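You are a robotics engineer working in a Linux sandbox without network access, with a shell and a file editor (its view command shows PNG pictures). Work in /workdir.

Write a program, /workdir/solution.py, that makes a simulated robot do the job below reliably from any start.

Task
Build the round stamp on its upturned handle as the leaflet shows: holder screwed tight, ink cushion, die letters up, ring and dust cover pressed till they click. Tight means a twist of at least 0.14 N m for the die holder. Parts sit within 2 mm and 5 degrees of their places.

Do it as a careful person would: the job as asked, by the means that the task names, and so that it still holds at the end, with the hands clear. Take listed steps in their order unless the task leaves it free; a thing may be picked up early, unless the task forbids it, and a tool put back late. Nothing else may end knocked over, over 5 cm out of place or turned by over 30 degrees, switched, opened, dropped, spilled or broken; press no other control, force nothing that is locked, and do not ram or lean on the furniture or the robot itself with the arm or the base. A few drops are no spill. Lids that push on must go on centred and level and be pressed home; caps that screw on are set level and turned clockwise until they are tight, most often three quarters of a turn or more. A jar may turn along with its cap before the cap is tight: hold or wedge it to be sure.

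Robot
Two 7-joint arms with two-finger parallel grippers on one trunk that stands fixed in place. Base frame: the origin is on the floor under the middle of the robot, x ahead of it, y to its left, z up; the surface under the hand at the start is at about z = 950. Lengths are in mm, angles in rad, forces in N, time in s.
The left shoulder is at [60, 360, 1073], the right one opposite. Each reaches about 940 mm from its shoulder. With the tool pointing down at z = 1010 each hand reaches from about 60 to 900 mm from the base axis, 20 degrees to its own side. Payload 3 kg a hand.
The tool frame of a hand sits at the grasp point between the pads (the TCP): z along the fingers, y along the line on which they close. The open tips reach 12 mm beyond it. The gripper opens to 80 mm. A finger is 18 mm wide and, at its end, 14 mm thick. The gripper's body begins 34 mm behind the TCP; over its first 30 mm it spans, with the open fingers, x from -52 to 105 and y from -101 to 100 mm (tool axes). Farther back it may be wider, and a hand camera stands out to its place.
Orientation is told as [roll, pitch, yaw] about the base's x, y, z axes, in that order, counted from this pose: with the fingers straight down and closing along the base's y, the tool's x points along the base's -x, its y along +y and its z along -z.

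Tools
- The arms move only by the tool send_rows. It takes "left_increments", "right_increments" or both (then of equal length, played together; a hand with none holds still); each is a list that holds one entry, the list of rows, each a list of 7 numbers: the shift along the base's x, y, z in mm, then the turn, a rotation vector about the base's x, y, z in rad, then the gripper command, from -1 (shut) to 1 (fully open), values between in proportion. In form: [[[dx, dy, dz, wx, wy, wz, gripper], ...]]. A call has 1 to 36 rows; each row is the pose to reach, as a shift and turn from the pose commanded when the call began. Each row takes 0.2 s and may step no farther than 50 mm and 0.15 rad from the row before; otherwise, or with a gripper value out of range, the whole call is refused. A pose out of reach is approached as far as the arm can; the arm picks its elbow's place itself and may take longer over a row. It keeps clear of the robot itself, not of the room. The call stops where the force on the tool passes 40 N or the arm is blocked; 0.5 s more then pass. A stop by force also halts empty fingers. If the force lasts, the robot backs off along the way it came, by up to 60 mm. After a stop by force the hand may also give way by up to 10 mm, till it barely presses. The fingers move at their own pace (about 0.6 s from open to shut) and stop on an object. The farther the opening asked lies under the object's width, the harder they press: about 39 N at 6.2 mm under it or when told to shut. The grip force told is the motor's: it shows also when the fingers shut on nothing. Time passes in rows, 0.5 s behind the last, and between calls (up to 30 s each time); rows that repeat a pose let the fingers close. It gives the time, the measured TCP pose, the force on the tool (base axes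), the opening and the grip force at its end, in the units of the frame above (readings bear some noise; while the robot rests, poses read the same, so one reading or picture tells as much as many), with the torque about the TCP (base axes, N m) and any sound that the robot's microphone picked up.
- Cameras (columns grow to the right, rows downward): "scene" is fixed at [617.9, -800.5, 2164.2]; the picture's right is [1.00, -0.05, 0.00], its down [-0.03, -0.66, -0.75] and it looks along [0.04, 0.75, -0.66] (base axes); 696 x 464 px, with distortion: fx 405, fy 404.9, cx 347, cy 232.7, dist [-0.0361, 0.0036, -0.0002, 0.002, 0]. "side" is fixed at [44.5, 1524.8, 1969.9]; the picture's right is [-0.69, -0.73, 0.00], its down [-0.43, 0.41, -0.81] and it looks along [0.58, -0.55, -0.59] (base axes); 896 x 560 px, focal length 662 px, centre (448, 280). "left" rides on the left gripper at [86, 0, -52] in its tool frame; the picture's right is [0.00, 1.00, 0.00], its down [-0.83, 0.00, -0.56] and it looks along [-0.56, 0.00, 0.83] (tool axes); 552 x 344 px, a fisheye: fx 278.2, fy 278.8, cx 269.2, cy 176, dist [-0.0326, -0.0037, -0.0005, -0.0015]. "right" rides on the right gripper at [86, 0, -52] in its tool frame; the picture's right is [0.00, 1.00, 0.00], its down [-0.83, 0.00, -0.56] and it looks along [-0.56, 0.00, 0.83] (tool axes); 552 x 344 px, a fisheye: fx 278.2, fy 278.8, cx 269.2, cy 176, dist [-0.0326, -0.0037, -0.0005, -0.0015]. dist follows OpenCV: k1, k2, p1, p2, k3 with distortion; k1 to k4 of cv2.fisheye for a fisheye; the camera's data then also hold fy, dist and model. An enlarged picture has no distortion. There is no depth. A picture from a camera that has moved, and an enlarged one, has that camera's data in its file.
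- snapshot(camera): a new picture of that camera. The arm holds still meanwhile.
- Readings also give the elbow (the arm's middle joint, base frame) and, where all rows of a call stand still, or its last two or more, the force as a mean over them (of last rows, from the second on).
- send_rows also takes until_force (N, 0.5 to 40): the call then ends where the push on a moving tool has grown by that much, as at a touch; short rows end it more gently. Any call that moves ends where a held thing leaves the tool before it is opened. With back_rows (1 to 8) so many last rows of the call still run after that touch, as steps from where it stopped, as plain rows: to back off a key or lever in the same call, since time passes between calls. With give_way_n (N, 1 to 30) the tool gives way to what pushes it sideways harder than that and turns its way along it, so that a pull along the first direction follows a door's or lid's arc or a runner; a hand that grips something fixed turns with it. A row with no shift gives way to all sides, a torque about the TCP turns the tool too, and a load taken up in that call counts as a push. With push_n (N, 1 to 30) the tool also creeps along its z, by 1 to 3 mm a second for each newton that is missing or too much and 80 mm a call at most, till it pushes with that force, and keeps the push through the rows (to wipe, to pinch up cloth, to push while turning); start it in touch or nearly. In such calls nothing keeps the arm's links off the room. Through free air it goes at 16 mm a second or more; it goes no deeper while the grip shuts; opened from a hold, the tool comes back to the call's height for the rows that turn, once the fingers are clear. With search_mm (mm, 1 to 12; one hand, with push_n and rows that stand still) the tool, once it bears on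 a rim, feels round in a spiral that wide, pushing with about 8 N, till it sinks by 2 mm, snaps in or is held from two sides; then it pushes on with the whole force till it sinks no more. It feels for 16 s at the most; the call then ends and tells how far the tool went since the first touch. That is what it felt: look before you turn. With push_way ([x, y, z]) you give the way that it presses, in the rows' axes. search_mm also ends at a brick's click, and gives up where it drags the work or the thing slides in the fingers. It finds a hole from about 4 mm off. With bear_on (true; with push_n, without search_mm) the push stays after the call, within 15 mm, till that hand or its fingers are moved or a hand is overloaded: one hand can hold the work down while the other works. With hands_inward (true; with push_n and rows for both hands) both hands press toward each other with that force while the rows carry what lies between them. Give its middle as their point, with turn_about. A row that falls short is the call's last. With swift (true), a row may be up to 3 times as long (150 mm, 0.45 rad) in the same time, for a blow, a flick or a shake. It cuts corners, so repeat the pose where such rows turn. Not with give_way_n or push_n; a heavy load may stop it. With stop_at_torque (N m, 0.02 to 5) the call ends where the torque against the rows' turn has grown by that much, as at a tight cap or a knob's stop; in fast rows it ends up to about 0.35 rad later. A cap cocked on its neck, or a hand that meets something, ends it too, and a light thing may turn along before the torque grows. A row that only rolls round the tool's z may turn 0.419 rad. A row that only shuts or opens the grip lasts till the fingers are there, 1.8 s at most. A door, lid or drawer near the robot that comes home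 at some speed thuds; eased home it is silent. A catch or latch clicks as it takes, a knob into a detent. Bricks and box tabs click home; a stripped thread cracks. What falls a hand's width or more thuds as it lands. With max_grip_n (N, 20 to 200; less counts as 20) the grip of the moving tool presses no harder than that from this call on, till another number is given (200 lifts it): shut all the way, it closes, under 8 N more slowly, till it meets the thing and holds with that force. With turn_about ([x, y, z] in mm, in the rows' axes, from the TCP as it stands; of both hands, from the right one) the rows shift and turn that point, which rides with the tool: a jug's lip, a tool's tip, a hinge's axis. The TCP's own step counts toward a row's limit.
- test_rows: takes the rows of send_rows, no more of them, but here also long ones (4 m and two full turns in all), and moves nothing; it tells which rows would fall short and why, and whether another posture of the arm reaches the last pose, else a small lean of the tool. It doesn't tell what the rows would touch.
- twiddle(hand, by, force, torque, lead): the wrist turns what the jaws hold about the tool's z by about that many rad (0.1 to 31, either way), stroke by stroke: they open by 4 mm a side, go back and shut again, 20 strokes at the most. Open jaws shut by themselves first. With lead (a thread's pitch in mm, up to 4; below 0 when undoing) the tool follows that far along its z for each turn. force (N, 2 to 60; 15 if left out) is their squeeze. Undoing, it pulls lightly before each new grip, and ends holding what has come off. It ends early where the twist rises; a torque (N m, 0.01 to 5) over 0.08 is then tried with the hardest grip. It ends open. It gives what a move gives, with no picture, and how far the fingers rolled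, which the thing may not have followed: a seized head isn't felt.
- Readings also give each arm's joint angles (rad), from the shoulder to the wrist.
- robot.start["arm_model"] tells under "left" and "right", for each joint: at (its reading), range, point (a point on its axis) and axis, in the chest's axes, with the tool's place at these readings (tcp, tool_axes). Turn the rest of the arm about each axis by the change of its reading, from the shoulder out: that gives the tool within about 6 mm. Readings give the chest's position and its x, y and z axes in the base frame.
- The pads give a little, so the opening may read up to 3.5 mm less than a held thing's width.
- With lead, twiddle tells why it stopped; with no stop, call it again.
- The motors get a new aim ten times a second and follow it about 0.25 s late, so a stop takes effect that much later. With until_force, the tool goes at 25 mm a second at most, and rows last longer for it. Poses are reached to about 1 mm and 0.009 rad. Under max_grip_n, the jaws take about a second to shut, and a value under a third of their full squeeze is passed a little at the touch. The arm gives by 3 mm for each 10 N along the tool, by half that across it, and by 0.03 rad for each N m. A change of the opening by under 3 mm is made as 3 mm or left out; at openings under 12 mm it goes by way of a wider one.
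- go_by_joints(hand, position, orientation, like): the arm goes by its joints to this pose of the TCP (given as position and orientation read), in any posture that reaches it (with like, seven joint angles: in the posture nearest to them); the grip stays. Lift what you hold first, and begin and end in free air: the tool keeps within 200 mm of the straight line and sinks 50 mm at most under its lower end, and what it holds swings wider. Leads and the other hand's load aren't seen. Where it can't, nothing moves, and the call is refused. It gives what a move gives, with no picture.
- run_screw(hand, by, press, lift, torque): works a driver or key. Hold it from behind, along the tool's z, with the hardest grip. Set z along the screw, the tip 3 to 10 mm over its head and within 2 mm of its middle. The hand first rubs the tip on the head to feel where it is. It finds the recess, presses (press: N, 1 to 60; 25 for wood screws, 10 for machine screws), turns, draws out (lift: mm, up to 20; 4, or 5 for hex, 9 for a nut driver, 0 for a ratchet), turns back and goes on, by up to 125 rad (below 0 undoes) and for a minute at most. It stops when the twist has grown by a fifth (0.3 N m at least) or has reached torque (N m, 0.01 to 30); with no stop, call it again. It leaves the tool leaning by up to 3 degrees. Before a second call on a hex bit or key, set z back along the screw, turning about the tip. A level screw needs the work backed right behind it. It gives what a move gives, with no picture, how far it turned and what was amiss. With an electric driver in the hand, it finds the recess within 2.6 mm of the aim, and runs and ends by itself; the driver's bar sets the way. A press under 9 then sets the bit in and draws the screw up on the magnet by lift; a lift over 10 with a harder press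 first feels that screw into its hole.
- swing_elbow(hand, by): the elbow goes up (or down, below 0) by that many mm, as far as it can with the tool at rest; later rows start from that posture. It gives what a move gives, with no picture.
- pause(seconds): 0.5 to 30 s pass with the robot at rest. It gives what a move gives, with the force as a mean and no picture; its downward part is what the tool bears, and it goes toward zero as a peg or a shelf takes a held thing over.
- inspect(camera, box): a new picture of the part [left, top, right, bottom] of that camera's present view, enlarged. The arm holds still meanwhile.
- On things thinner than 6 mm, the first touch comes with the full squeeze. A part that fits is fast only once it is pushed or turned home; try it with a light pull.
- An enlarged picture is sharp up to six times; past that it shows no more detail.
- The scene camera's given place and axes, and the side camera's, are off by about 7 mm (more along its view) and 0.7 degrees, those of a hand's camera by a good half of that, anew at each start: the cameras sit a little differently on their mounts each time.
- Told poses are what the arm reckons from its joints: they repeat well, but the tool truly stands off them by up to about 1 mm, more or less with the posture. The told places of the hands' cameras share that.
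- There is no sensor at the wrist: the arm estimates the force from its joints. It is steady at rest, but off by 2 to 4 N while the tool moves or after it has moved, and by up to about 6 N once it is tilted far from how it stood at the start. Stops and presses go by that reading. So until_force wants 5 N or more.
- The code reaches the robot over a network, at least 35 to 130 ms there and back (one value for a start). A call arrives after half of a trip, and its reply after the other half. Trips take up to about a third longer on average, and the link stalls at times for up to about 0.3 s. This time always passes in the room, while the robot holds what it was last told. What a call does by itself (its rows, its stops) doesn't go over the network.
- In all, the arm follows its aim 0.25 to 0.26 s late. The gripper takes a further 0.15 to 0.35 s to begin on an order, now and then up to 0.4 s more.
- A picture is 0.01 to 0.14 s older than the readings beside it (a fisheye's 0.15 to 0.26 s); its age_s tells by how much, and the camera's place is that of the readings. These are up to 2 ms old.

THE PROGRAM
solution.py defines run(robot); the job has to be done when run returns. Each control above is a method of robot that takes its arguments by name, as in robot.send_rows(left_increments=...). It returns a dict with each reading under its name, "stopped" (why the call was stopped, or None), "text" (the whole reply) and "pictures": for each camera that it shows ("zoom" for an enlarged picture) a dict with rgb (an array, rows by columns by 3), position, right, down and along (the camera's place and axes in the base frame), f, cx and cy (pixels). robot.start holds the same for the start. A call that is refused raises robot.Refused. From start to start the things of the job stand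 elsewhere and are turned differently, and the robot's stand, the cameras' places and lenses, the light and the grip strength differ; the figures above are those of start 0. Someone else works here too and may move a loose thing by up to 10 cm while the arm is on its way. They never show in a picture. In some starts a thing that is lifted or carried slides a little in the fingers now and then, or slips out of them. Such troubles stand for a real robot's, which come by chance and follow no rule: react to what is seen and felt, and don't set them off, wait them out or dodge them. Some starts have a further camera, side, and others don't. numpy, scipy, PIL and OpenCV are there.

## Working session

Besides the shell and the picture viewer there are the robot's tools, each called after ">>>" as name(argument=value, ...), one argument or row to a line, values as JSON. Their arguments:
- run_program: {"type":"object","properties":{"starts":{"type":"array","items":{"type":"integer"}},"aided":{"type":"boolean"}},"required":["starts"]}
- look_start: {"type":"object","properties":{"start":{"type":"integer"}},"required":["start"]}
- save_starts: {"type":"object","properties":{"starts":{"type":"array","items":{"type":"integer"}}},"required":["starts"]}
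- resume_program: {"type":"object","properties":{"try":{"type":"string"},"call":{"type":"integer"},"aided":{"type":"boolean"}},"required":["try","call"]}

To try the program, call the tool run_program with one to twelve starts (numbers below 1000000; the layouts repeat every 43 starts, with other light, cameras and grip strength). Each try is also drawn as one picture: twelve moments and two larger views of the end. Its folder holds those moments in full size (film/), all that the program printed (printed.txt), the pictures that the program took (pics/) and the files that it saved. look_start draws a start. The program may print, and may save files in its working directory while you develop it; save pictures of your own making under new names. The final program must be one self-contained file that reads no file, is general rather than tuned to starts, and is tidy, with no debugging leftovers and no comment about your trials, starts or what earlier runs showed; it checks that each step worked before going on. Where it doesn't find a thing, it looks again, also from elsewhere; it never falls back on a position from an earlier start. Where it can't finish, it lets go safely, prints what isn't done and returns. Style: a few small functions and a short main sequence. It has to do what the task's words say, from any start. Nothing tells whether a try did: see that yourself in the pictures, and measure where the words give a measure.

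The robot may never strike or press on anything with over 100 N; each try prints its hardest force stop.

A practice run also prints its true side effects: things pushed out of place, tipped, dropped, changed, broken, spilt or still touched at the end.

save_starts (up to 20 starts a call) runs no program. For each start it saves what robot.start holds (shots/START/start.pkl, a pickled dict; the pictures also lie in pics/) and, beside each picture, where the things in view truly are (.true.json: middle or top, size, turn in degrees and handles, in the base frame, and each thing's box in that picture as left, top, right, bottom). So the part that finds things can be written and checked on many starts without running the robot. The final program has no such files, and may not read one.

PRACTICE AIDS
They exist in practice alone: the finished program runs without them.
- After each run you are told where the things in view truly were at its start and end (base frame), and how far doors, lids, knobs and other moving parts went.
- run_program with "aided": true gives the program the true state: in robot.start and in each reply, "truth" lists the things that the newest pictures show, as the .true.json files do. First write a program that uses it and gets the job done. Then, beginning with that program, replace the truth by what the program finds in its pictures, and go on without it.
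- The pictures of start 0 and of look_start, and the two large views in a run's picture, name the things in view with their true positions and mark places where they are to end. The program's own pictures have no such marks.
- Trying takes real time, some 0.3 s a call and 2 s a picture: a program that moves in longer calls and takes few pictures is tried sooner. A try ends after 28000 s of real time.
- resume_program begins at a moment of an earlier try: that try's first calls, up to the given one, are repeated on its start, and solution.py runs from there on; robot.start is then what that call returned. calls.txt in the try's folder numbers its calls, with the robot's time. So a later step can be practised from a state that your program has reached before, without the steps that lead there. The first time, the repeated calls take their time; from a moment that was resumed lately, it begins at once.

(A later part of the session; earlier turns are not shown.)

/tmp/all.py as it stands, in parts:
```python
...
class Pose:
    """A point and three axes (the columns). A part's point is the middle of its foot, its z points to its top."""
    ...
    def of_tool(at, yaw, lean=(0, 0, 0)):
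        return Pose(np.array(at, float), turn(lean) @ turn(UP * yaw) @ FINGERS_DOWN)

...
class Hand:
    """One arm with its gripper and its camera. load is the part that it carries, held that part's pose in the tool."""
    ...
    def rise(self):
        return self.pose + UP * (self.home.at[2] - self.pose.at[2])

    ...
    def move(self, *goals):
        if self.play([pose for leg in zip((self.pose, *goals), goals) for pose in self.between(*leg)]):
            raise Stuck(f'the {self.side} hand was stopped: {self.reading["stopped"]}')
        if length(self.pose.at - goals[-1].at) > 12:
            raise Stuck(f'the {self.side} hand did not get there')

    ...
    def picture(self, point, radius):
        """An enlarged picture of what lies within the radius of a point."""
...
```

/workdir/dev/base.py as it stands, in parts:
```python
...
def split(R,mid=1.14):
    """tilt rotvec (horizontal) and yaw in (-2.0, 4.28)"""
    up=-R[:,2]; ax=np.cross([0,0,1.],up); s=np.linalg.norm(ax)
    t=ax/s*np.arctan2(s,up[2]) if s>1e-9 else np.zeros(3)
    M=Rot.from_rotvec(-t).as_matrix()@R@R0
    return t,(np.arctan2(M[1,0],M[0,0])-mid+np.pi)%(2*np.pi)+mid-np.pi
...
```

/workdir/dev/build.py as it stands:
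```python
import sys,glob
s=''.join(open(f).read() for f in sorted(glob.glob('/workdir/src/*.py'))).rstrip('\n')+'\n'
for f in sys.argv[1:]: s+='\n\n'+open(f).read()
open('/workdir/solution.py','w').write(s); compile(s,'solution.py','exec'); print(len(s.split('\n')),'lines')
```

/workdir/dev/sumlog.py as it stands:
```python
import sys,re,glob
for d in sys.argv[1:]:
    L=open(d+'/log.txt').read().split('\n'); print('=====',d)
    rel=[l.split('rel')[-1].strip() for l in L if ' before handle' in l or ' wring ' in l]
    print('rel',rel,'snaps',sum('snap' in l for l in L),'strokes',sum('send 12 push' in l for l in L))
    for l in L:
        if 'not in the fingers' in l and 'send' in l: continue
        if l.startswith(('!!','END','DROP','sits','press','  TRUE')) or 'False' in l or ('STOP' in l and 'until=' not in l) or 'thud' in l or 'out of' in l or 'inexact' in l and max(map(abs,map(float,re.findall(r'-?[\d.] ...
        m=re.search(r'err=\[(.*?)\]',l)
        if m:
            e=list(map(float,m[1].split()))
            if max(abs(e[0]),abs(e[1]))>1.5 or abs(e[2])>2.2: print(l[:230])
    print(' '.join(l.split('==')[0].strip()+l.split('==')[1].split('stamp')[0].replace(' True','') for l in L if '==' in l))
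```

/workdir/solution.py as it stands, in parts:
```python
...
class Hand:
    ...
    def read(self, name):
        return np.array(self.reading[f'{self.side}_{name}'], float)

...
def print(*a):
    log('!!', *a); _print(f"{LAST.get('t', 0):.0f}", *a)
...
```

>>> run_program(
  starts=[85,86,87,88,89,90,93,96],
)

```text
start 85: the program ran to its end; ended at 602 s after 344 calls; force stops 0; side effects: none; picture: runs/042_start85/film.png
truly, at the start (base frame, mm): stamp handle middle [613.0, 291.0, 982.0], turned -68.0 degrees; ink cushion middle [575.0, 50.0, 973.0], turned -90.0 degrees; rubber die middle [575.0, -30.0, 974.0], turned -90.0 degrees; die holder middle [706.0, 26.0, 970.0], turned 91.0 degrees; retaining ring middle [540.0, 124.0, 966.0], turned -16.0 degrees; dust cover middle [713.0, -45.0, 965.0], turned 170.0 degrees; invoice book middle [478.0, 350.0, 954.0], turned -90.0 degrees; ink pad middle [470.0, -80.0, 957.0], turned -90.0 degrees; copia fiel stamp middle [458.0, 50.0, 980.0], turned -90.0 degrees; stamp parts board middle [615.0, 50.0, 960.0], turned -90.0 degrees; pagado stamp middle [458.0, 150.0, 980.0], turned -90.0 degrees; order book middle [478.0, 550.0, 954.0], turned -90.0 degrees; round stamp leaflet middle [666.0, 585.0, 1083.0], turned -88.0 degrees; tape dispenser middle [746.0, -170.0, 989.0], turned -94.0 degrees; tape dispenser roll middle [790.0, -174.0, 1022.0], turned to 0.0 degrees (shut 0.0, open 360.0); highlighter middle [887.0, 324.0, 1051.0], turned 19.0 degrees
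truly, at the end (base frame, mm): stamp handle middle [319.0, -66.0, 982.0], turned -122.0 degrees; ink cushion middle [320.0, -66.0, 1021.0], turned -71.0 degrees; rubber die middle [319.0, -66.0, 1028.0], turned -83.0 degrees; die holder middle [319.0, -66.0, 1016.0], turned -3.0 degrees; retaining ring middle [319.0, -66.0, 1024.0], turned -25.0 degrees; dust cover middle [319.0, -66.0, 1029.0], turned 103.0 degrees; invoice book middle [478.0, 350.0, 954.0], turned -90.0 degrees; order book middle [478.0, 550.0, 954.0], turned -90.0 degrees; pagado stamp middle [458.0, 150.0, 980.0], turned -90.0 degrees
truly, parts that move: tape dispenser roll turns from 0 (shut) to 360 (open) degrees: 0 at the start, 0 to 0 on the way, 0 at the end
82 the handle is not where it was; looking again

start 86: the program ran to its end; ended at 520 s after 302 calls; force stops 0; side effects: none; picture: runs/042_start86/film.png
truly, at the start (base frame, mm): stamp handle middle [686.0, 52.0, 982.0], turned -61.0 degrees; ink cushion middle [686.0, -147.0, 973.0], turned -94.0 degrees; rubber die middle [680.0, -227.0, 974.0], turned -94.0 degrees; die holder middle [640.0, -55.0, 970.0], turned 42.0 degrees; retaining ring middle [761.0, -87.0, 966.0], turned -136.0 degrees; dust cover middle [812.0, -223.0, 966.0], turned 42.0 degrees; invoice book middle [578.0, 150.0, 954.0], turned -90.0 degrees; pagado stamp middle [558.0, -50.0, 980.0], turned -90.0 degrees; order book middle [578.0, 350.0, 954.0], turned -90.0 degrees; round stamp leaflet middle [751.0, 329.0, 1083.0], turned -92.0 degrees; ink pad middle [570.0, -280.0, 957.0], turned -90.0 degrees; copia fiel stamp middle [558.0, -150.0, 980.0], turned -90.0 degrees; stamp parts board middle [726.0, -150.0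, 960.0], turned -94.0 degrees
truly, at the end (base frame, mm): stamp handle middle [418.0, -31.0, 982.0], turned -61.0 degrees; ink cushion middle [418.0, -31.0, 1021.0], turned -140.0 degrees; rubber die middle [419.0, -31.0, 1028.0], turned -109.0 degrees; die holder middle [418.0, -31.0, 1016.0], turned -32.0 degrees; retaining ring middle [418.0, -31.0, 1024.0], turned 178.0 degrees; dust cover middle [418.0, -31.0, 1029.0], turned -65.0 degrees; order book middle [578.0, 350.0, 954.0], turned -90.0 degrees; ink pad middle [570.0, -280.0, 957.0], turned -90.0 degrees
truly, parts that move: tape dispenser roll turns from 0 (shut) to 360 (open) degrees: 0 at the start, 0 to 0 on the way, 0 at the end

start 87: the program ran to its end; ended at 691 s after 391 calls; force stops 0; side effects: none; picture: runs/042_start87/film.png
truly, at the start (base frame, mm): stamp handle middle [577.0, 231.0, 982.0], turned -90.0 degrees; ink cushion middle [586.0, -8.0, 973.0], turned -82.0 degrees; rubber die middle [597.0, -87.0, 974.0], turned -82.0 degrees; die holder middle [634.0, 132.0, 969.0], turned 123.0 degrees; retaining ring middle [713.0, -120.0, 963.0], turned -167.0 degrees; dust cover middle [542.0, 102.0, 966.0], turned -60.0 degrees; red jar lid middle [916.0, 284.0, 1124.0], turned -90.0 degrees; tape dispenser roll middle [790.0, -224.0, 1022.0], turned to 0.0 degrees (shut 0.0, open 360.0); invoice book middle [478.0, 300.0, 954.0], turned -90.0 degrees; highlighter middle [887.0, 274.0, 1051.0], turned 19.0 degrees; tape dispenser middle [745.0, -221.0, 989.0], turned -94.0 degrees; round stamp leaflet middle [705.0, 544.0, 1083.0], turned -93.0 degrees; highlighter middle [895.0, 306.0, 1038.0], turned -48.0 degrees; highlighter middle [916.0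, 284.0, 1051.0], turned 19.0 degrees; highlighter middle [886.0, 285.0, 1012.0], turned 178.0 degrees; ink pad middle [470.0, -130.0, 957.0], turned -90.0 degrees
truly, at the end (base frame, mm): stamp handle middle [316.0, -177.0, 982.0], turned 177.0 degrees; ink cushion middle [316.0, -177.0, 1021.0], turned -62.0 degrees; rubber die middle [316.0, -177.0, 1028.0], turned -104.0 degrees; die holder middle [316.0, -177.0, 1016.0], turned 41.0 degrees; retaining ring middle [316.0, -177.0, 1024.0], turned -18.0 degrees; dust cover middle [316.0, -177.0, 1029.0], turned -111.0 degrees; order book middle [478.0, 500.0, 954.0], turned -90.0 degrees; invoice book middle [478.0, 300.0, 954.0], turned -90.0 degrees
truly, parts that move: tape dispenser roll turns from 0 (shut) to 360 (open) degrees: 0 at the start, 0 to 0 on the way, 0 at the end
92 the handle is not in the fingers; looking again
238 the die holder is not in the fingers; looking again

start 88: the program ran to its end; ended at 488 s after 286 calls; force stops 0; side effects: none; picture: runs/042_start88/film.png
truly, at the start (base frame, mm): stamp handle middle [582.0, 164.0, 982.0], turned -113.0 degrees; ink cushion middle [581.0, -91.0, 973.0], turned -90.0 degrees; rubber die middle [581.0, -171.0, 974.0], turned -90.0 degrees; die holder middle [616.0, 19.0, 971.0], turned 124.0 degrees; retaining ring middle [708.0, -2.0, 966.0], turned 18.0 degrees; dust cover middle [687.0, -130.0, 968.0], turned 142.0 degrees; copia fiel stamp middle [458.0, -50.0, 980.0], turned -90.0 degrees; ink pad middle [470.0, -180.0, 957.0], turned -90.0 degrees; red jar lid middle [915.0, 234.0, 1124.0], turned -90.0 degrees; round stamp leaflet middle [693.0, 520.0, 1083.0], turned -92.0 degrees; invoice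 book middle [478.0, 250.0, 954.0], turned -90.0 degrees; pagado stamp middle [458.0, 50.0, 980.0], turned -90.0 degrees; highlighter middle [887.0, 224.0, 1051.0], turned 19.0 degrees; stamp parts board middle [621.0, -91.0, 960.0], turned -90.0 degrees; highlighter middle [895.0, 256.0, 1038.0], turned -48.0 degrees; highlighter middle [915.0, 234.0, 1051.0], turned 19.0 degrees
truly, at the end (base frame, mm): stamp handle middle [324.0, -68.0, 982.0], turned -167.0 degrees; ink cushion middle [324.0, -68.0, 1021.0], turned -87.0 degrees; rubber die middle [324.0, -68.0, 1028.0], turned -84.0 degrees; die holder middle [324.0, -68.0, 1016.0], turned 87.0 degrees; retaining ring middle [324.0, -68.0, 1024.0], turned -54.0 degrees; dust cover middle [324.0, -68.0, 1029.0], turned 148.0 degrees; order book middle [478.0, 450.0, 954.0], turned -90.0 degrees; invoice book middle [478.0, 250.0, 954.0], turned -90.0 degrees; ink pad middle [470.0, -180.0, 957.0], turned -90.0 degrees
truly, parts that move: tape dispenser roll turns from 0 (shut) to 360 (open) degrees: 0 at the start, 0 to 0 on the way, 0 at the end

start 89: the program ran to its end; ended at 502 s after 296 calls; force stops 0; side effects: none; picture: runs/042_start89/film.png
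truly, at the start (base frame, mm): stamp handle middle [676.0, 225.0, 982.0], turned -83.0 degrees; ink cushion middle [625.0, 0.0, 973.0], turned -90.0 degrees; rubber die middle [625.0, -80.0, 974.0], turned -90.0 degrees; die holder middle [570.0, 87.0, 969.0], turned 24.0 degrees; retaining ring middle [736.0, -91.0, 966.0], turned 155.0 degrees; dust cover middle [659.0, 126.0, 966.0], turned 88.0 degrees; ink pad middle [520.0, -130.0, 957.0], turned -90.0 degrees; tape dispenser roll middle [840.0, -224.0, 1022.0], turned to 0.0 degrees (shut 0.0, open 360.0); tape dispenser middle [795.0, -221.0, 989.0], turned -94.0 degrees; invoice book middle [528.0, 300.0, 954.0], turned -90.0 degrees; copia fiel stamp middle [508.0, 0.0, 980.0], turned -90.0 degrees; pagado stamp middle [508.0, 100.0, 980.0], turned -90.0 degrees; stamp parts board middle [665.0, 0.0, 960.0], turned -90.0 degrees; pink counter display middle [954.0, -211.0, 1092.0], turned -90.0 degrees; order book middle [528.0, 500.0, 954.0], turned -90.0 degrees; round stamp leaflet middle [775.0, 522.0, 1083.0], turned -90.0 degrees
truly, at the end (base frame, mm): stamp handle middle [362.0, -68.0, 982.0], turned -115.0 degrees; ink cushion middle [362.0, -68.0, 1021.0], turned -102.0 degrees; rubber die middle [362.0, -68.0, 1028.0], turned -88.0 degrees; die holder middle [362.0, -68.0, 1016.0], turned 67.0 degrees; retaining ring middle [362.0, -68.0, 1024.0], turned -173.0 degrees; dust cover middle [362.0, -68.0, 1029.0], turned 46.0 degrees; order book middle [528.0, 500.0, 954.0], turned -90.0 degrees; invoice book middle [528.0, 300.0, 954.0], turned -90.0 degrees
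truly, parts that move: tape dispenser roll turns from 0 (shut) to 360 (open) degrees: 0 at the start, 0 to 0 on the way, 0 at the end

start 90: the program ran to its end; ended at 519 s after 296 calls; force stops 1, the hardest at 40 N; side effects: none; picture: runs/042_start90/film.png
truly, at the start (base frame, mm): stamp handle middle [600.0, 113.0, 982.0], turned -116.0 degrees; ink cushion middle [579.0, -120.0, 973.0], turned -85.0 degrees; rubber die middle [586.0, -199.0, 974.0], turned -85.0 degrees; die holder middle [545.0, -3.0, 971.0], turned -127.0 degrees; retaining ring middle [705.0, -71.0, 965.0], turned 18.0 degrees; dust cover middle [663.0, -212.0, 968.0], turned 27.0 degrees; ink pad middle [470.0, -230.0, 957.0], turned -90.0 degrees; stamp parts board middle [619.0, -116.0, 960.0], turned -85.0 degrees; copia fiel stamp middle [458.0, -100.0, 980.0], turned -90.0 degrees; tape dispenser roll middle [790.0, -324.0, 1022.0], turned to 0.0 degrees (shut 0.0, open 360.0); tape dispenser middle [745.0, -321.0, 989.0], turned -94.0 degrees; invoice book middle [478.0, 200.0, 954.0], turned -90.0 degrees; pagado stamp middle [458.0, 0.0, 980.0], turned -90.0 degrees; pink counter display middle [904.0, -311.0, 1092.0], turned -90.0 degrees; round stamp leaflet middle [680.0, 374.0, 1083.0], turned -92.0 degrees; ballpoint pen middle [929.0, -171.0, 1042.0], turned -172.0 degrees
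truly, at the end (base frame, mm): stamp handle middle [333.0, -35.0, 982.0], turned 99.0 degrees; ink cushion middle [333.0, -36.0, 1021.0], turned -94.0 degrees; rubber die middle [334.0, -35.0, 1028.0], turned -128.0 degrees; die holder middle [333.0, -35.0, 1016.0], turned 109.0 degrees; retaining ring middle [333.0, -35.0, 1024.0], turned 85.0 degrees; dust cover middle [333.0, -35.0, 1029.0], turned -26.0 degrees; order book middle [478.0, 400.0, 954.0], turned -90.0 degrees; ink pad middle [470.0, -230.0, 957.0], turned -90.0 degrees; invoice book middle [478.0, 200.0, 954.0], turned -90.0 degrees; bank card middle [475.0, 600.0, 951.0], turned -98.0 degrees
truly, parts that move: tape dispenser roll turns from 0 (shut) to 360 (open) degrees: 0 at the start, 0 to 0 on the way, 0 at the end

start 93: the program ran to its end; ended at 639 s after 355 calls; force stops 0; side effects: none; picture: runs/042_start93/film.png
truly, at the start (base frame, mm): stamp handle middle [700.0, 265.0, 982.0], turned -61.0 degrees; ink cushion middle [689.0, 22.0, 973.0], turned -90.0 degrees; rubber die middle [689.0, -58.0, 974.0], turned -90.0 degrees; die holder middle [688.0, 102.0, 971.0], turned -90.0 degrees; retaining ring middle [758.0, 134.0, 966.0], turned -176.0 degrees; dust cover middle [774.0, 17.0, 968.0], turned 97.0 degrees; ink pad middle [570.0, -80.0, 957.0], turned -90.0 degrees; copia fiel stamp middle [558.0, 50.0, 980.0], turned -90.0 degrees; invoice book middle [578.0, 350.0, 954.0], turned -90.0 degrees; pagado stamp middle [558.0, 150.0, 980.0], turned -90.0 degrees; stamp parts board middle [729.0, 22.0, 960.0], turned -90.0 degrees; order book middle [578.0, 550.0, 954.0], turned -90.0 degrees
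truly, at the end (base frame, mm): stamp handle middle [407.0, -60.0, 982.0], turned 57.0 degrees; ink cushion middle [407.0, -60.0, 1021.0], turned -98.0 degrees; rubber die middle [408.0, -60.0, 1029.0], turned -137.0 degrees; die holder middle [407.0, -60.0, 1016.0], turned -83.0 degrees; retaining ring middle [407.0, -60.0, 1024.0], turned 136.0 degrees; dust cover middle [407.0, -60.0, 1029.0], turned 73.0 degrees; invoice book middle [578.0, 350.0, 954.0], turned -90.0 degrees
truly, parts that move: tape dispenser roll turns from 0 (shut) to 360 (open) degrees: 0 at the start, 0 to 0 on the way, 0 at the end
92 the handle is not in the fingers; looking again

start 96: the program ran to its end; ended at 599 s after 342 calls; force stops 0; side effects: none; picture: runs/042_start96/film.png
truly, at the start (base frame, mm): stamp handle middle [722.0, 220.0, 982.0], turned -54.0 degrees; ink cushion middle [675.0, 0.0, 973.0], turned -90.0 degrees; rubber die middle [675.0, -80.0, 974.0], turned -90.0 degrees; die holder middle [666.0, 130.0, 969.0], turned -18.0 degrees; retaining ring middle [758.0, 63.0, 966.0], turned -168.0 degrees; dust cover middle [807.0, -12.0, 966.0], turned 83.0 degrees; invoice book middle [578.0, 300.0, 954.0], turned -90.0 degrees; pagado stamp middle [558.0, 100.0, 980.0], turned -90.0 degrees; ink pad middle [570.0, -130.0, 957.0], turned -90.0 degrees; tape dispenser roll middle [890.0, -224.0, 1022.0], turned to 0.0 degrees (shut 0.0, open 360.0); copia fiel stamp middle [558.0, 0.0, 980.0], turned -90.0 degrees; tape dispenser middle [845.0, -221.0, 989.0], turned -94.0 degrees; stamp parts board middle [715.0, 0.0, 960.0], turned -90.0 degrees; order book middle [578.0, 500.0, 954.0], turned -90.0 degrees; pink counter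 display middle [1004.0, -211.0, 1092.0], turned -90.0 degrees
truly, at the end (base frame, mm): stamp handle middle [407.0, -64.0, 982.0], turned -98.0 degrees; ink cushion middle [406.0, -64.0, 1021.0], turned -95.0 degrees; rubber die middle [407.0, -64.0, 1028.0], turned -129.0 degrees; die holder middle [407.0, -64.0, 1016.0], turned -63.0 degrees; retaining ring middle [407.0, -64.0, 1024.0], turned 169.0 degrees; dust cover middle [407.0, -64.0, 1029.0], turned -18.0 degrees; invoice book middle [578.0, 300.0, 954.0], turned -90.0 degrees; order book middle [578.0, 500.0, 954.0], turned -90.0 degrees
truly, parts that move: tape dispenser roll turns from 0 (shut) to 360 (open) degrees: 0 at the start, 0 to 0 on the way, 0 at the end
478 the fingers did not get a proper hold of the dust cover; looking again
```

```bash
cd /workdir; python3 dev/sumlog.py runs/042_start* | cut -c1-200; grep -h "lower " runs/042_start*/log.txt | awk '{print $4,$5}' | sort | uniq -c
```

```text
===== runs/042_start85
rel [] snaps 2 strokes 6
!! the handle is not where it was; looking again
END rss 278 cpu 75
184.9 handle  414.2 die holder  459.2 ink cushion  505.7 rubber die  552.9 retaining ring  598.0 dust cover 
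===== runs/042_start86
rel [] snaps 2 strokes 7
END rss 270 cpu 40
102.4 handle  344.9 die holder  379.4 ink cushion  421.5 rubber die  465.1 retaining ring  515.7 dust cover 
===== runs/042_start87
rel [] snaps 2 strokes 6
  92.2 l   send 13 p [ 327.9  -34.1 1042.6] yaw=-1.81 F [1.7 1.6 1.1] Tz -0.07 w 0.0 STOP row 11 (left hand): the held thing left the tool; the commanded pose is now the measured one 
!! the handle is not in the fingers; looking again
 238.2 l   send 4 p [ 633.8  135.6 1027.7] yaw=-1.58 F [ 0.  -0.5  0.6] Tz 0.04 w 32.8 STOP row 4 (left hand): the held thing left the tool; the commanded pose is now the measured one 
!! the die holder is not in the fingers; looking again
END rss 280 cpu 113
218.9 handle  516.8 die holder  559.2 ink cushion  597.5 rubber die  646.3 retaining ring  687.1 dust cover 
===== runs/042_start88
rel [] snaps 2 strokes 6
END rss 270 cpu 40
103.5 handle  319.2 die holder  361.2 ink cushion  397.7 rubber die  441.8 retaining ring  483.9 dust cover 
===== runs/042_start89
rel [] snaps 2 strokes 6
END rss 269 cpu 42
102.2 handle  316.4 die holder  358.0 ink cushion  395.5 rubber die  445.0 retaining ring  497.6 dust cover 
===== runs/042_start90
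rel [] snaps 2 strokes 6
 312.6 r   send 4 p [ 331.8  -39.4 1028.3] yaw=2.89 F [ 0.6 -0.5  3.7] Tz 0.03 w 42.9 STOP row 4 (right hand): the force on the tool passed its limit at 40 N (the readings are from after the stop); th
END rss 268 cpu 40
105.9 handle  348.5 die holder  384.2 ink cushion  423.5 rubber die  471.1 retaining ring  514.0 dust cover 
===== runs/042_start93
rel [] snaps 2 strokes 6
  92.1 l   send 4 p [ 700.6  264.5 1051.1] yaw=-1.32 F [ 0.5 -0.9  2.5] Tz 0.12 w 18.3 STOP row 4 (left hand): the held thing left the tool; the commanded pose is now the measured one 
!! the handle is not in the fingers; looking again
END rss 277 cpu 80
226.4 handle  442.0 die holder  486.2 ink cushion  528.9 rubber die  581.7 retaining ring  633.7 dust cover 
===== runs/042_start96
rel [] snaps 2 strokes 6
!! the fingers did not get a proper hold of the dust cover; looking again
END rss 278 cpu 62
106.0 handle  327.5 die holder  371.9 ink cushion  409.3 rubber die  460.0 retaining ring  594.1 dust cover 
      8 True (59,
      8 True (67.5,
      8 True (71.5,
      8 True (76,
      8 True (76.5,
```

View /workdir/runs/042_start93/film.png

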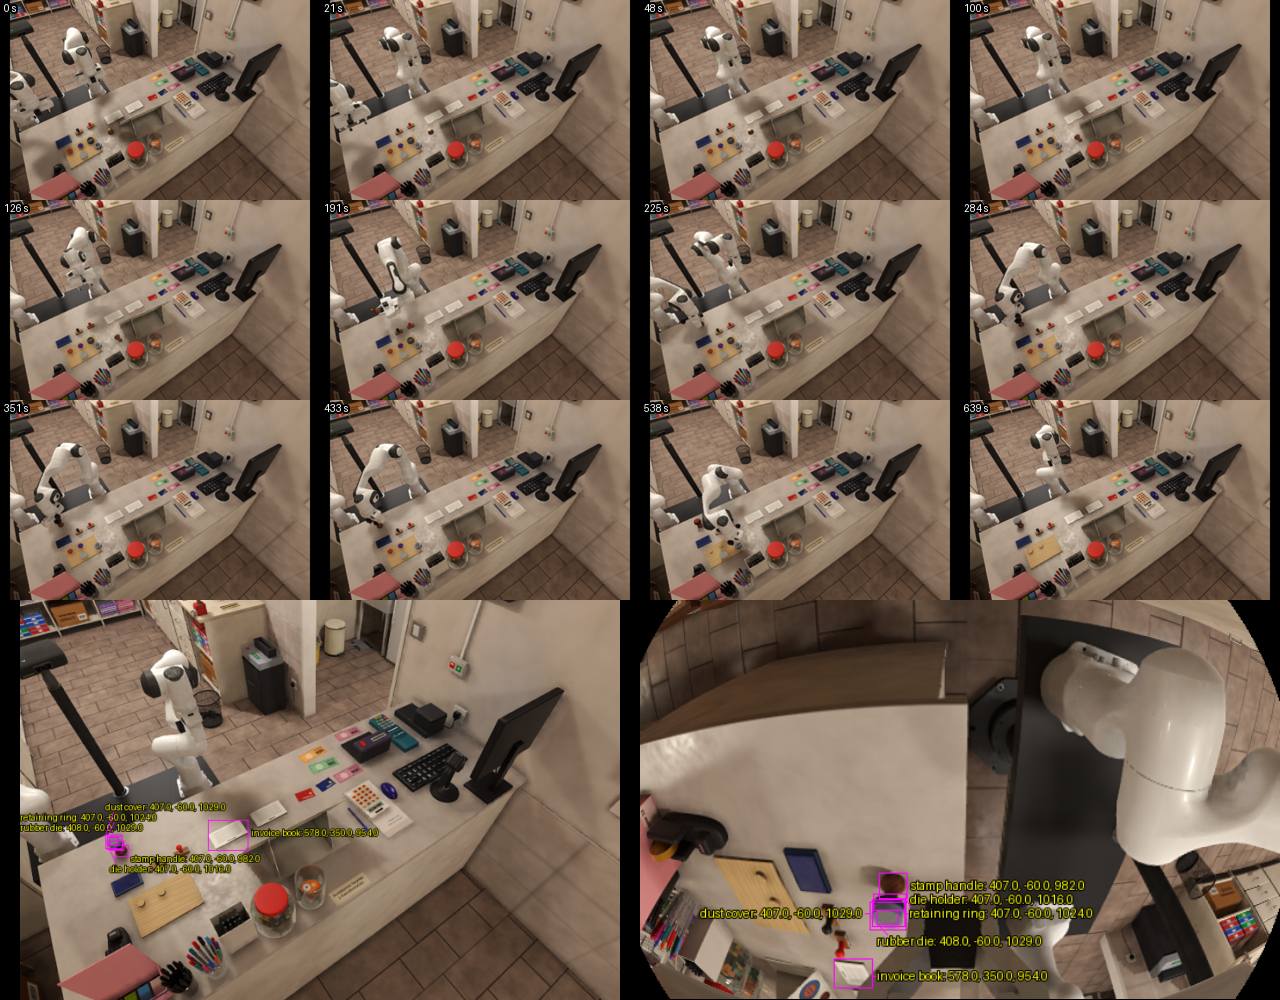

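```bash
cd /workdir; ls pics | grep -i -E "leaf" ; ls pics | wc -l; python3 dev/build.py; python3 -m pyflakes solution.py 2>&1 | head; python3 -m pycodestyle --max-line-length=120 solution.py 2>&1 | head; awk 'length>120' solution.py | wc -l; python3 - <<'E'
import ast,re
s=open('/workdir/solution.py').read(); t=ast.parse(s)
names=[n.name for n in ast.walk(t) if isinstance(n,(ast.FunctionDef,ast.ClassDef))]+[x.id for n in t.body if isinstance(n,ast.Assign) for x in ast.walk(n.targets[0]) if isinstance(x,ast.Name)]+[a.asname or a.name for n in t.body if isinstance(n,(ast.Import,ast.ImportFrom)) for a in n.names]
print('unused',[n for n in set(names) if len(re.findall(r'\b'+n+r'\b',s))<2])
print('longest',sorted(((n.end_lineno-n.lineno+1,n.name) for n in ast.walk(t) if isinstance(n,ast.FunctionDef)),reverse=True)[:8])
print([l for l in s.split('\n') if re.search(r'print|open\(|pickle|truth',l)])
E
```

```text
4
1115 lines
python3.13: No module named pyflakes
python3.13: No module named pycodestyle
0
unused ['__add__', '__call__', '__mul__', 'run']
longest [(27, 'tighten'), (27, 'refine'), (20, 'free_bend'), (20, 'edge_points'), (20, '__init__'), (19, 'outline'), (19, 'best_grip'), (18, 'sightings')]
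["            print(f'{trouble}; looking again')", "        print('Not built in:', ', '.join(part.name for part in PARTS if part not in bench.built))"]
```

```bash
cd /workdir; ls pics start0/pics; ls runs | head -30 | tr '\n' ' '; find . -iname "*leaf*" | head; ls runs/001*/pics | head -20
```

```text
pics:
a.png
b.png
m_right.png
m_scene.png

start0/pics:
000_left.json
000_left.png
000_right.json
000_right.png
000_scene.json
000_scene.png
000_side.json
000_side.png
002_start1 005_start2 006_start2 007_start2 008_start2 009_start45 010_start37 011_start37 012_start37 013_start37 014_start37 015_start37 016_start37 017_start0 018_start0 019_start0 019_start27 020_start1 020_start11 020_start14 020_start3 020_start5 020_start8 021_start8 022_start37 023_start37 024_start16 024_start2 024_start21 024_start27 ls: cannot access 'runs/001*/pics': No such file or directory
```

```bash
cd /workdir; ls runs/002_start1 runs/002_start1/pics runs/005_start2/pics | head -40; python3 - <<'E'
import cv2,numpy as np
im=cv2.imread('/workdir/start0/pics/000_scene.png'); print(im.shape)
E
```

```text
runs/002_start1:
pics

runs/002_start1/pics:
000_left.json
000_left.png
000_right.json
000_right.png
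000_scene.json
000_scene.png
000_side.json
000_side.png

runs/005_start2/pics:
000_left.json
000_left.png
000_right.json
000_right.png
000_scene.json
000_scene.png
000_side.json
000_side.png
002_left.json
002_left.png
(464, 696, 3)
```

```bash
cd /workdir; cat > dev/x_leaf.py <<'E'
def run(robot):
    h = Hand(robot, 'left')
    t = [t for t in robot.start['truth'] if 'leaflet' in t['name']][0]
    c = np.array(t['centre'])
    h.move(h.rise())
    h.move(Pose.of_tool([c[0] - 230, c[1], 1200], 0.0, [0, -1.45, 0]))
    pic = h.picture(c, 150)
    cv2.imwrite('leaf.png', pic['rgb'][..., ::-1])
E
python3 dev/build.py dev/x_leaf.py
```

```text
1125 lines
```

>>> run_program(
  starts=[21],
  aided=true,
)

```text
start 21: the program ran to its end; ended at 7 s after 3 calls; force stops 0; side effects: none; picture: runs/043_start21/film.png
truly, at the start (base frame, mm): stamp handle middle [621.0, 43.0, 982.0], turned -82.0 degrees; ink cushion middle [580.0, -154.0, 973.0], turned -87.0 degrees; rubber die middle [584.0, -234.0, 974.0], turned -87.0 degrees; die holder middle [523.0, -24.0, 968.0], turned -49.0 degrees; retaining ring middle [707.0, -39.0, 963.0], turned -28.0 degrees; dust cover middle [664.0, -195.0, 968.0], turned -87.0 degrees; round stamp leaflet middle [696.0, 383.0, 1083.0], turned -90.0 degrees; ink pad middle [470.0, -280.0, 957.0], turned -90.0 degrees; stamp parts board middle [620.0, -152.0, 960.0], turned -87.0 degrees; tape dispenser roll middle [790.0, -374.0, 1022.0], turned to 0.0 degrees (shut 0.0, open 360.0); tape dispenser middle [746.0, -370.0, 989.0], turned -94.0 degrees; copia fiel stamp middle [458.0, -150.0, 980.0], turned -90.0 degrees; order book middle [478.0, 350.0, 954.0], turned -90.0 degrees; invoice book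 middle [478.0, 150.0, 954.0], turned -90.0 degrees; red jar lid middle [915.0, 134.0, 1124.0], turned -90.0 degrees; highlighter middle [887.0, 124.0, 1051.0], turned 19.0 degrees
truly, at the end (base frame, mm): stamp handle middle [621.0, 43.0, 982.0], turned -82.0 degrees; ink cushion middle [580.0, -154.0, 973.0], turned -87.0 degrees; rubber die middle [584.0, -234.0, 974.0], turned -87.0 degrees; die holder middle [523.0, -24.0, 968.0], turned -49.0 degrees; retaining ring middle [707.0, -39.0, 963.0], turned -28.0 degrees; dust cover middle [664.0, -195.0, 968.0], turned -87.0 degrees; order book middle [478.0, 350.0, 954.0], turned -90.0 degrees; ink pad middle [470.0, -280.0, 957.0], turned -90.0 degrees; round stamp leaflet middle [696.0, 383.0, 1083.0], turned -90.0 degrees; stamp parts board middle [620.0, -152.0, 960.0], turned -87.0 degrees; tape dispenser roll middle [790.0, -374.0, 1022.0], turned to 0.0 degrees (shut 0.0, open 360.0); bank card middle [475.0, 550.0, 951.0], turned -98.0 degrees; tape dispenser middle [746.0, -370.0, 989.0], turned -94.0 degrees; copia fiel stamp middle [458.0, -150.0, 980.0], turned -90.0 degrees; invoice book middle [478.0, 150.0, 954.0], turned -90.0 degrees; pink counter display middle [904.0, -361.0, 1092.0], turned -90.0 degrees
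truly, parts that move: tape dispenser roll turns from 0 (shut) to 360 (open) degrees: 0 at the start, 0 to 0 on the way, 0 at the end
```

View /workdir/runs/043_start21/leaf.png

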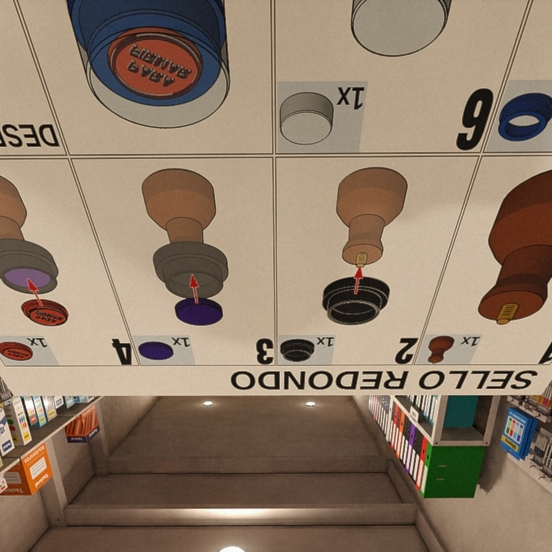

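```bash
cd /workdir; python3 dev/build.py; md5sum solution.py; tail -5 solution.py
```

```text
1115 lines
7aafb1d20c698b0d9a7c4087c5f14901  solution.py
        with suppress(Stuck):
            bench.back_off()
    for hand in bench.hands:
        with suppress(Stuck):
            bench.park(hand)
```

>>> run_program(
  starts=[430006,71823,905551,268417,13579,642090,377712,820365],
)

```text
start 430006: the program ran to its end; ended at 505 s after 297 calls; force stops 0; side effects: none; picture: runs/044_start430006/film.png
truly, at the start (base frame, mm): stamp handle middle [660.0, 110.0, 982.0], turned -75.0 degrees; ink cushion middle [635.0, -88.0, 973.0], turned -96.0 degrees; rubber die middle [626.0, -168.0, 974.0], turned -96.0 degrees; die holder middle [675.0, 15.0, 971.0], turned 6.0 degrees; retaining ring middle [757.0, -49.0, 966.0], turned -82.0 degrees; dust cover middle [743.0, -211.0, 965.0], turned 23.0 degrees; ink pad middle [520.0, -230.0, 957.0], turned -90.0 degrees; invoice book middle [528.0, 200.0, 954.0], turned -90.0 degrees; tape dispenser roll middle [840.0, -324.0, 1022.0], turned to 0.0 degrees (shut 0.0, open 360.0); tape dispenser middle [795.0, -321.0, 989.0], turned -94.0 degrees; copia fiel stamp middle [508.0, -100.0, 980.0], turned -90.0 degrees; stamp parts board middle [674.0, -93.0, 960.0], turned -96.0 degrees; order book middle [528.0, 400.0, 954.0], turned -90.0 degrees; pagado stamp middle [508.0, 0.0, 980.0], turned -90.0 degrees; round stamp leaflet middle [770.0, 382.0, 1083.0], turned -92.0 degrees; pink counter display middle [954.0, -311.0, 1092.0], turned -90.0 degrees
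truly, at the end (base frame, mm): stamp handle middle [360.0, -64.0, 982.0], turned -147.0 degrees; ink cushion middle [360.0, -65.0, 1021.0], turned -49.0 degrees; rubber die middle [360.0, -65.0, 1028.0], turned -131.0 degrees; die holder middle [360.0, -64.0, 1016.0], turned -50.0 degrees; retaining ring middle [360.0, -64.0, 1024.0], turned -36.0 degrees; dust cover middle [360.0, -64.0, 1029.0], turned 174.0 degrees; order book middle [528.0, 400.0, 954.0], turned -90.0 degrees; ink pad middle [520.0, -230.0, 957.0], turned -90.0 degrees; invoice book middle [528.0, 200.0, 954.0], turned -90.0 degrees
truly, parts that move: tape dispenser roll turns from 0 (shut) to 360 (open) degrees: 0 at the start, 0 to 0 on the way, 0 at the end

start 71823: the program ran to its end; ended at 510 s after 290 calls; force stops 0; side effects: none; picture: runs/044_start71823/film.png
truly, at the start (base frame, mm): stamp handle middle [686.0, 187.0, 982.0], turned -97.0 degrees; ink cushion middle [625.0, -39.0, 973.0], turned -94.0 degrees; rubber die middle [619.0, -119.0, 974.0], turned -94.0 degrees; die holder middle [669.0, 53.0, 971.0], turned 173.0 degrees; retaining ring middle [749.0, 67.0, 964.0], turned -130.0 degrees; dust cover middle [738.0, -43.0, 968.0], turned 53.0 degrees; ink pad middle [520.0, -180.0, 957.0], turned -90.0 degrees; copia fiel stamp middle [508.0, -50.0, 980.0], turned -90.0 degrees; round stamp leaflet middle [744.0, 459.0, 1083.0], turned -96.0 degrees; stamp parts board middle [665.0, -42.0, 960.0], turned -94.0 degrees; pagado stamp middle [508.0, 50.0, 980.0], turned -90.0 degrees; order book middle [528.0, 450.0, 954.0], turned -90.0 degrees; invoice book middle [528.0, 250.0, 954.0], turned -90.0 degrees; tape dispenser roll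 middle [840.0, -274.0, 1022.0], turned to 0.0 degrees (shut 0.0, open 360.0); tape dispenser middle [795.0, -271.0, 989.0], turned -94.0 degrees; red jar lid middle [966.0, 234.0, 1124.0], turned -90.0 degrees
truly, at the end (base frame, mm): stamp handle middle [361.0, -64.0, 982.0], turned 62.0 degrees; ink cushion middle [360.0, -64.0, 1021.0], turned -79.0 degrees; rubber die middle [361.0, -63.0, 1028.0], turned -94.0 degrees; die holder middle [361.0, -64.0, 1016.0], turned 63.0 degrees; retaining ring middle [361.0, -64.0, 1024.0], turned -95.0 degrees; dust cover middle [361.0, -64.0, 1029.0], turned 54.0 degrees; order book middle [528.0, 450.0, 954.0], turned -90.0 degrees; invoice book middle [528.0, 250.0, 954.0], turned -90.0 degrees
truly, parts that move: tape dispenser roll turns from 0 (shut) to 360 (open) degrees: 0 at the start, 0 to 0 on the way, 0 at the end

start 905551: the program ran to its end; ended at 513 s after 288 calls; force stops 0; side effects: none; picture: runs/044_start905551/film.png
truly, at the start (base frame, mm): stamp handle middle [626.0, 121.0, 982.0], turned -121.0 degrees; ink cushion middle [625.0, -100.0, 973.0], turned -90.0 degrees; rubber die middle [625.0, -180.0, 974.0], turned -90.0 degrees; die holder middle [571.0, 13.0, 969.0], turned 0.0 degrees; retaining ring middle [753.0, -113.0, 966.0], turned -10.0 degrees; dust cover middle [713.0, 27.0, 966.0], turned 11.0 degrees; ink pad middle [520.0, -230.0, 957.0], turned -90.0 degrees; invoice book middle [528.0, 200.0, 954.0], turned -90.0 degrees; copia fiel stamp middle [508.0, -100.0, 980.0], turned -90.0 degrees; stamp parts board middle [665.0, -100.0, 960.0], turned -90.0 degrees; order book middle [528.0, 400.0, 954.0], turned -90.0 degrees; pagado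 stamp middle [508.0, 0.0, 980.0], turned -90.0 degrees; tape dispenser roll middle [840.0, -324.0, 1022.0], turned to 0.0 degrees (shut 0.0, open 360.0); tape dispenser middle [795.0, -321.0, 989.0], turned -94.0 degrees; round stamp leaflet middle [734.0, 428.0, 1083.0], turned -90.0 degrees
truly, at the end (base frame, mm): stamp handle middle [357.0, -65.0, 982.0], turned 164.0 degrees; ink cushion middle [357.0, -65.0, 1021.0], turned -29.0 degrees; rubber die middle [357.0, -65.0, 1028.0], turned -104.0 degrees; die holder middle [357.0, -65.0, 1016.0], turned -16.0 degrees; retaining ring middle [357.0, -65.0, 1024.0], turned -69.0 degrees; dust cover middle [357.0, -65.0, 1029.0], turned 14.0 degrees; order book middle [528.0, 400.0, 954.0], turned -90.0 degrees; ink pad middle [520.0, -230.0, 957.0], turned -90.0 degrees; invoice book middle [528.0, 200.0, 954.0], turned -90.0 degrees; bank card middle [525.0, 600.0, 951.0], turned -98.0 degrees
truly, parts that move: tape dispenser roll turns from 0 (shut) to 360 (open) degrees: 0 at the start, 0 to 0 on the way, 0 at the end

start 268417: the program ran to its end; ended at 510 s after 291 calls; force stops 0; side effects: none; picture: runs/044_start268417/film.png
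truly, at the start (base frame, mm): stamp handle middle [724.0, 136.0, 982.0], turned -118.0 degrees; ink cushion middle [683.0, -105.0, 973.0], turned -95.0 degrees; rubber die middle [676.0, -185.0, 974.0], turned -95.0 degrees; die holder middle [800.0, -78.0, 971.0], turned -112.0 degrees; retaining ring middle [802.0, -230.0, 963.0], turned 6.0 degrees; dust cover middle [797.0, -153.0, 968.0], turned 180.0 degrees; invoice book middle [578.0, 200.0, 954.0], turned -90.0 degrees; ink pad middle [570.0, -230.0, 957.0], turned -90.0 degrees; copia fiel stamp middle [558.0, -100.0, 980.0], turned -90.0 degrees; pagado stamp middle [558.0, 0.0, 980.0], turned -90.0 degrees; round stamp leaflet middle [779.0, 423.0, 1083.0], turned -103.0 degrees; order book middle [578.0, 400.0, 954.0], turned -90.0 degrees; stamp parts board middle [723.0, -108.0, 960.0], turned -95.0 degrees; highlighter middle [987.0, 174.0, 1051.0], turned 19.0 degrees; red jar lid middle [1016.0, 184.0, 1124.0], turned -90.0 degrees; highlighter middle [995.0, 206.0, 1038.0], turned -48.0 degrees
truly, at the end (base frame, mm): stamp handle middle [405.0, -29.0, 982.0], turned 66.0 degrees; ink cushion middle [405.0, -29.0, 1021.0], turned -63.0 degrees; rubber die middle [405.0, -28.0, 1028.0], turned -124.0 degrees; die holder middle [405.0, -29.0, 1016.0], turned -100.0 degrees; retaining ring middle [405.0, -29.0, 1024.0], turned 156.0 degrees; dust cover middle [405.0, -29.0, 1029.0], turned -179.0 degrees; order book middle [578.0, 400.0, 954.0], turned -90.0 degrees
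truly, parts that move: tape dispenser roll turns from 0 (shut) to 360 (open) degrees: 0 at the start, 0 to 0 on the way, 0 at the end

start 13579: the program ran to its end; ended at 589 s after 333 calls; force stops 0; side effects: none; picture: runs/044_start13579/film.png
truly, at the start (base frame, mm): stamp handle middle [687.0, 254.0, 982.0], turned -79.0 degrees; ink cushion middle [676.0, 66.0, 973.0], turned -85.0 degrees; rubber die middle [683.0, -13.0, 974.0], turned -85.0 degrees; die holder middle [640.0, 134.0, 971.0], turned 112.0 degrees; retaining ring middle [786.0, 162.0, 966.0], turned 86.0 degrees; dust cover middle [812.0, 34.0, 966.0], turned -107.0 degrees; invoice book middle [578.0, 350.0, 954.0], turned -90.0 degrees; ink pad middle [570.0, -80.0, 957.0], turned -90.0 degrees; order book middle [578.0, 550.0, 954.0], turned -90.0 degrees; copia fiel stamp middle [558.0, 50.0, 980.0], turned -90.0 degrees; pagado stamp middle [558.0, 150.0, 980.0], turned -90.0 degrees; round stamp leaflet middle [766.0, 551.0, 1083.0], turned -98.0 degrees; stamp parts board middle [716.0, 70.0, 960.0], turned -85.0 degrees
truly, at the end (base frame, mm): stamp handle middle [408.0, -65.0, 982.0], turned 47.0 degrees; ink cushion middle [408.0, -65.0, 1021.0], turned -126.0 degrees; rubber die middle [408.0, -65.0, 1028.0], turned -109.0 degrees; die holder middle [408.0, -65.0, 1016.0], turned 28.0 degrees; retaining ring middle [408.0, -65.0, 1024.0], turned 123.0 degrees; dust cover middle [408.0, -65.0, 1029.0], turned -10.0 degrees; invoice book middle [578.0, 350.0, 954.0], turned -90.0 degrees
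truly, parts that move: tape dispenser roll turns from 0 (shut) to 360 (open) degrees: 0 at the start, 0 to 0 on the way, 0 at the end
the handle is not where it was; looking again

start 642090: the program ran to its end; ended at 612 s after 343 calls; force stops 0; side effects: none; picture: runs/044_start642090/film.png
truly, at the start (base frame, mm): stamp handle middle [626.0, 121.0, 982.0], turned -121.0 degrees; ink cushion middle [625.0, -100.0, 973.0], turned -90.0 degrees; rubber die middle [625.0, -180.0, 974.0], turned -90.0 degrees; die holder middle [571.0, 13.0, 969.0], turned 0.0 degrees; retaining ring middle [753.0, -113.0, 966.0], turned -10.0 degrees; dust cover middle [713.0, 27.0, 966.0], turned 11.0 degrees; tape dispenser roll middle [840.0, -324.0, 1022.0], turned to 0.0 degrees (shut 0.0, open 360.0); ink pad middle [520.0, -230.0, 957.0], turned -90.0 degrees; stamp parts board middle [665.0, -100.0, 960.0], turned -90.0 degrees; tape dispenser middle [795.0, -321.0, 989.0], turned -94.0 degrees; invoice book middle [528.0, 200.0, 954.0], turned -90.0 degrees; copia fiel stamp middle [508.0, -100.0, 980.0], turned -90.0 degrees; round stamp leaflet middle [734.0, 428.0, 1083.0], turned -90.0 degrees; order book middle [528.0, 400.0, 954.0], turned -90.0 degrees; pink counter display middle [954.0, -311.0, 1092.0], turned -90.0 degrees; pagado stamp middle [508.0, 0.0, 980.0], turned -90.0 degrees
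truly, at the end (base frame, mm): stamp handle middle [383.0, -96.0, 982.0], turned 31.0 degrees; ink cushion middle [383.0, -97.0, 1021.0], turned -123.0 degrees; rubber die middle [383.0, -96.0, 1028.0], turned -141.0 degrees; die holder middle [383.0, -96.0, 1016.0], turned 30.0 degrees; retaining ring middle [383.0, -96.0, 1024.0], turned 47.0 degrees; dust cover middle [383.0, -96.0, 1029.0], turned 1.0 degrees; order book middle [528.0, 400.0, 954.0], turned -90.0 degrees; ink pad middle [520.0, -230.0, 957.0], turned -90.0 degrees; invoice book middle [528.0, 200.0, 954.0], turned -90.0 degrees; bank card middle [525.0, 600.0, 951.0], turned -98.0 degrees
truly, parts that move: tape dispenser roll turns from 0 (shut) to 360 (open) degrees: 0 at the start, 0 to 0 on the way, 0 at the end
the handle is not in the fingers; looking again

start 377712: the program ran to its end; ended at 153 s after 86 calls; force stops 7, the hardest at 49 N; side effects: rs holder is still touched; picture: runs/044_start377712/film.png
truly, at the start (base frame, mm): stamp handle middle [686.0, 52.0, 982.0], turned -61.0 degrees; ink cushion middle [686.0, -147.0, 973.0], turned -94.0 degrees; rubber die middle [680.0, -227.0, 974.0], turned -94.0 degrees; die holder middle [640.0, -55.0, 970.0], turned 42.0 degrees; retaining ring middle [761.0, -87.0, 966.0], turned -136.0 degrees; dust cover middle [812.0, -223.0, 966.0], turned 42.0 degrees; invoice book middle [578.0, 150.0, 954.0], turned -90.0 degrees; ink pad middle [570.0, -280.0, 957.0], turned -90.0 degrees; copia fiel stamp middle [558.0, -150.0, 980.0], turned -90.0 degrees; round stamp leaflet middle [751.0, 329.0, 1083.0], turned -92.0 degrees; order book middle [578.0, 350.0, 954.0], turned -90.0 degrees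; stamp parts board middle [726.0, -150.0, 960.0], turned -94.0 degrees; pagado stamp middle [558.0, -50.0, 980.0], turned -90.0 degrees; tape dispenser roll middle [890.0, -374.0, 1022.0], turned to 0.0 degrees (shut 0.0, open 360.0); tape dispenser middle [845.0, -371.0, 989.0], turned -94.0 degrees
truly, at the end (base frame, mm): stamp handle middle [300.0, -402.0, 1227.0], turned 0.0 degrees; ink cushion middle [686.0, -147.0, 973.0], turned -94.0 degrees; rubber die middle [680.0, -227.0, 974.0], turned -94.0 degrees; die holder middle [300.0, -401.0, 1266.0], turned 101.0 degrees; retaining ring middle [761.0, -87.0, 966.0], turned -136.0 degrees; dust cover middle [812.0, -223.0, 966.0], turned 42.0 degrees; order book middle [578.0, 350.0, 954.0], turned -90.0 degrees; ink pad middle [570.0, -280.0, 957.0], turned -90.0 degrees
truly, parts that move: tape dispenser roll turns from 0 (shut) to 360 (open) degrees: 0 at the start, 0 to 0 on the way, 0 at the end
the handle is not where it was; looking again
the right hand was stopped: stopped in row 7 (right hand): the force on the tool passed its limit at 45 N (the readings are from after the stop); the commanded pose is now the measured one; looking again
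the right hand was stopped: stopped in row 4 (right hand): the force on the tool passed its limit at 46 N (the readings are from after the stop); the commanded pose is now the measured one; looking again
the right hand was stopped: stopped in row 4 (right hand): the force on the tool passed its limit at 46 N (the readings are from after the stop); the commanded pose is now the measured one; looking again
the right hand was stopped: stopped in row 4 (right hand): the force on the tool passed its limit at 46 N (the readings are from after the stop); the commanded pose is now the measured one; looking again
the right hand was stopped: stopped in row 4 (right hand): the force on the tool passed its limit at 49 N (the readings are from after the stop); the commanded pose is now the measured one; looking again
the right hand was stopped: stopped in row 4 (right hand): the force on the tool passed its limit at 48 N (the readings are from after the stop); the commanded pose is now the measured one; looking again
Not built in: die holder, ink cushion, rubber die, retaining ring, dust cover

start 820365: the program ran to its end; ended at 785 s after 460 calls; force stops 0; side effects: none; picture: runs/044_start820365/film.png
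truly, at the start (base frame, mm): stamp handle middle [724.0, 136.0, 982.0], turned -118.0 degrees; ink cushion middle [683.0, -105.0, 973.0], turned -95.0 degrees; rubber die middle [676.0, -185.0, 974.0], turned -95.0 degrees; die holder middle [800.0, -78.0, 971.0], turned -112.0 degrees; retaining ring middle [802.0, -230.0, 963.0], turned 6.0 degrees; dust cover middle [797.0, -153.0, 968.0], turned 180.0 degrees; invoice book middle [578.0, 200.0, 954.0], turned -90.0 degrees; order book middle [578.0, 400.0, 954.0], turned -90.0 degrees; copia fiel stamp middle [558.0, -100.0, 980.0], turned -90.0 degrees; ink pad middle [570.0, -230.0, 957.0], turned -90.0 degrees; pagado stamp middle [558.0, 0.0, 980.0], turned -90.0 degrees; round stamp leaflet middle [779.0, 423.0, 1083.0], turned -103.0 degrees; stamp parts board middle [723.0, -108.0, 960.0], turned -95.0 degrees
truly, at the end (base frame, mm): stamp handle middle [410.0, -33.0, 982.0], turned -36.0 degrees; ink cushion middle [410.0, -33.0, 1021.0], turned -125.0 degrees; rubber die middle [410.0, -32.0, 1028.0], turned -122.0 degrees; die holder middle [410.0, -33.0, 1016.0], turned -21.0 degrees; retaining ring middle [410.0, -33.0, 1024.0], turned 151.0 degrees; dust cover middle [410.0, -33.0, 1029.0], turned 135.0 degrees; order book middle [578.0, 400.0, 954.0], turned -90.0 degrees
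truly, parts that move: tape dispenser roll turns from 0 (shut) to 360 (open) degrees: 0 at the start, 0 to 0 on the way, 0 at the end
the handle is not where it was; looking again
the rubber die is not in the fingers; looking again
the rubber die is not in the fingers; looking again
```

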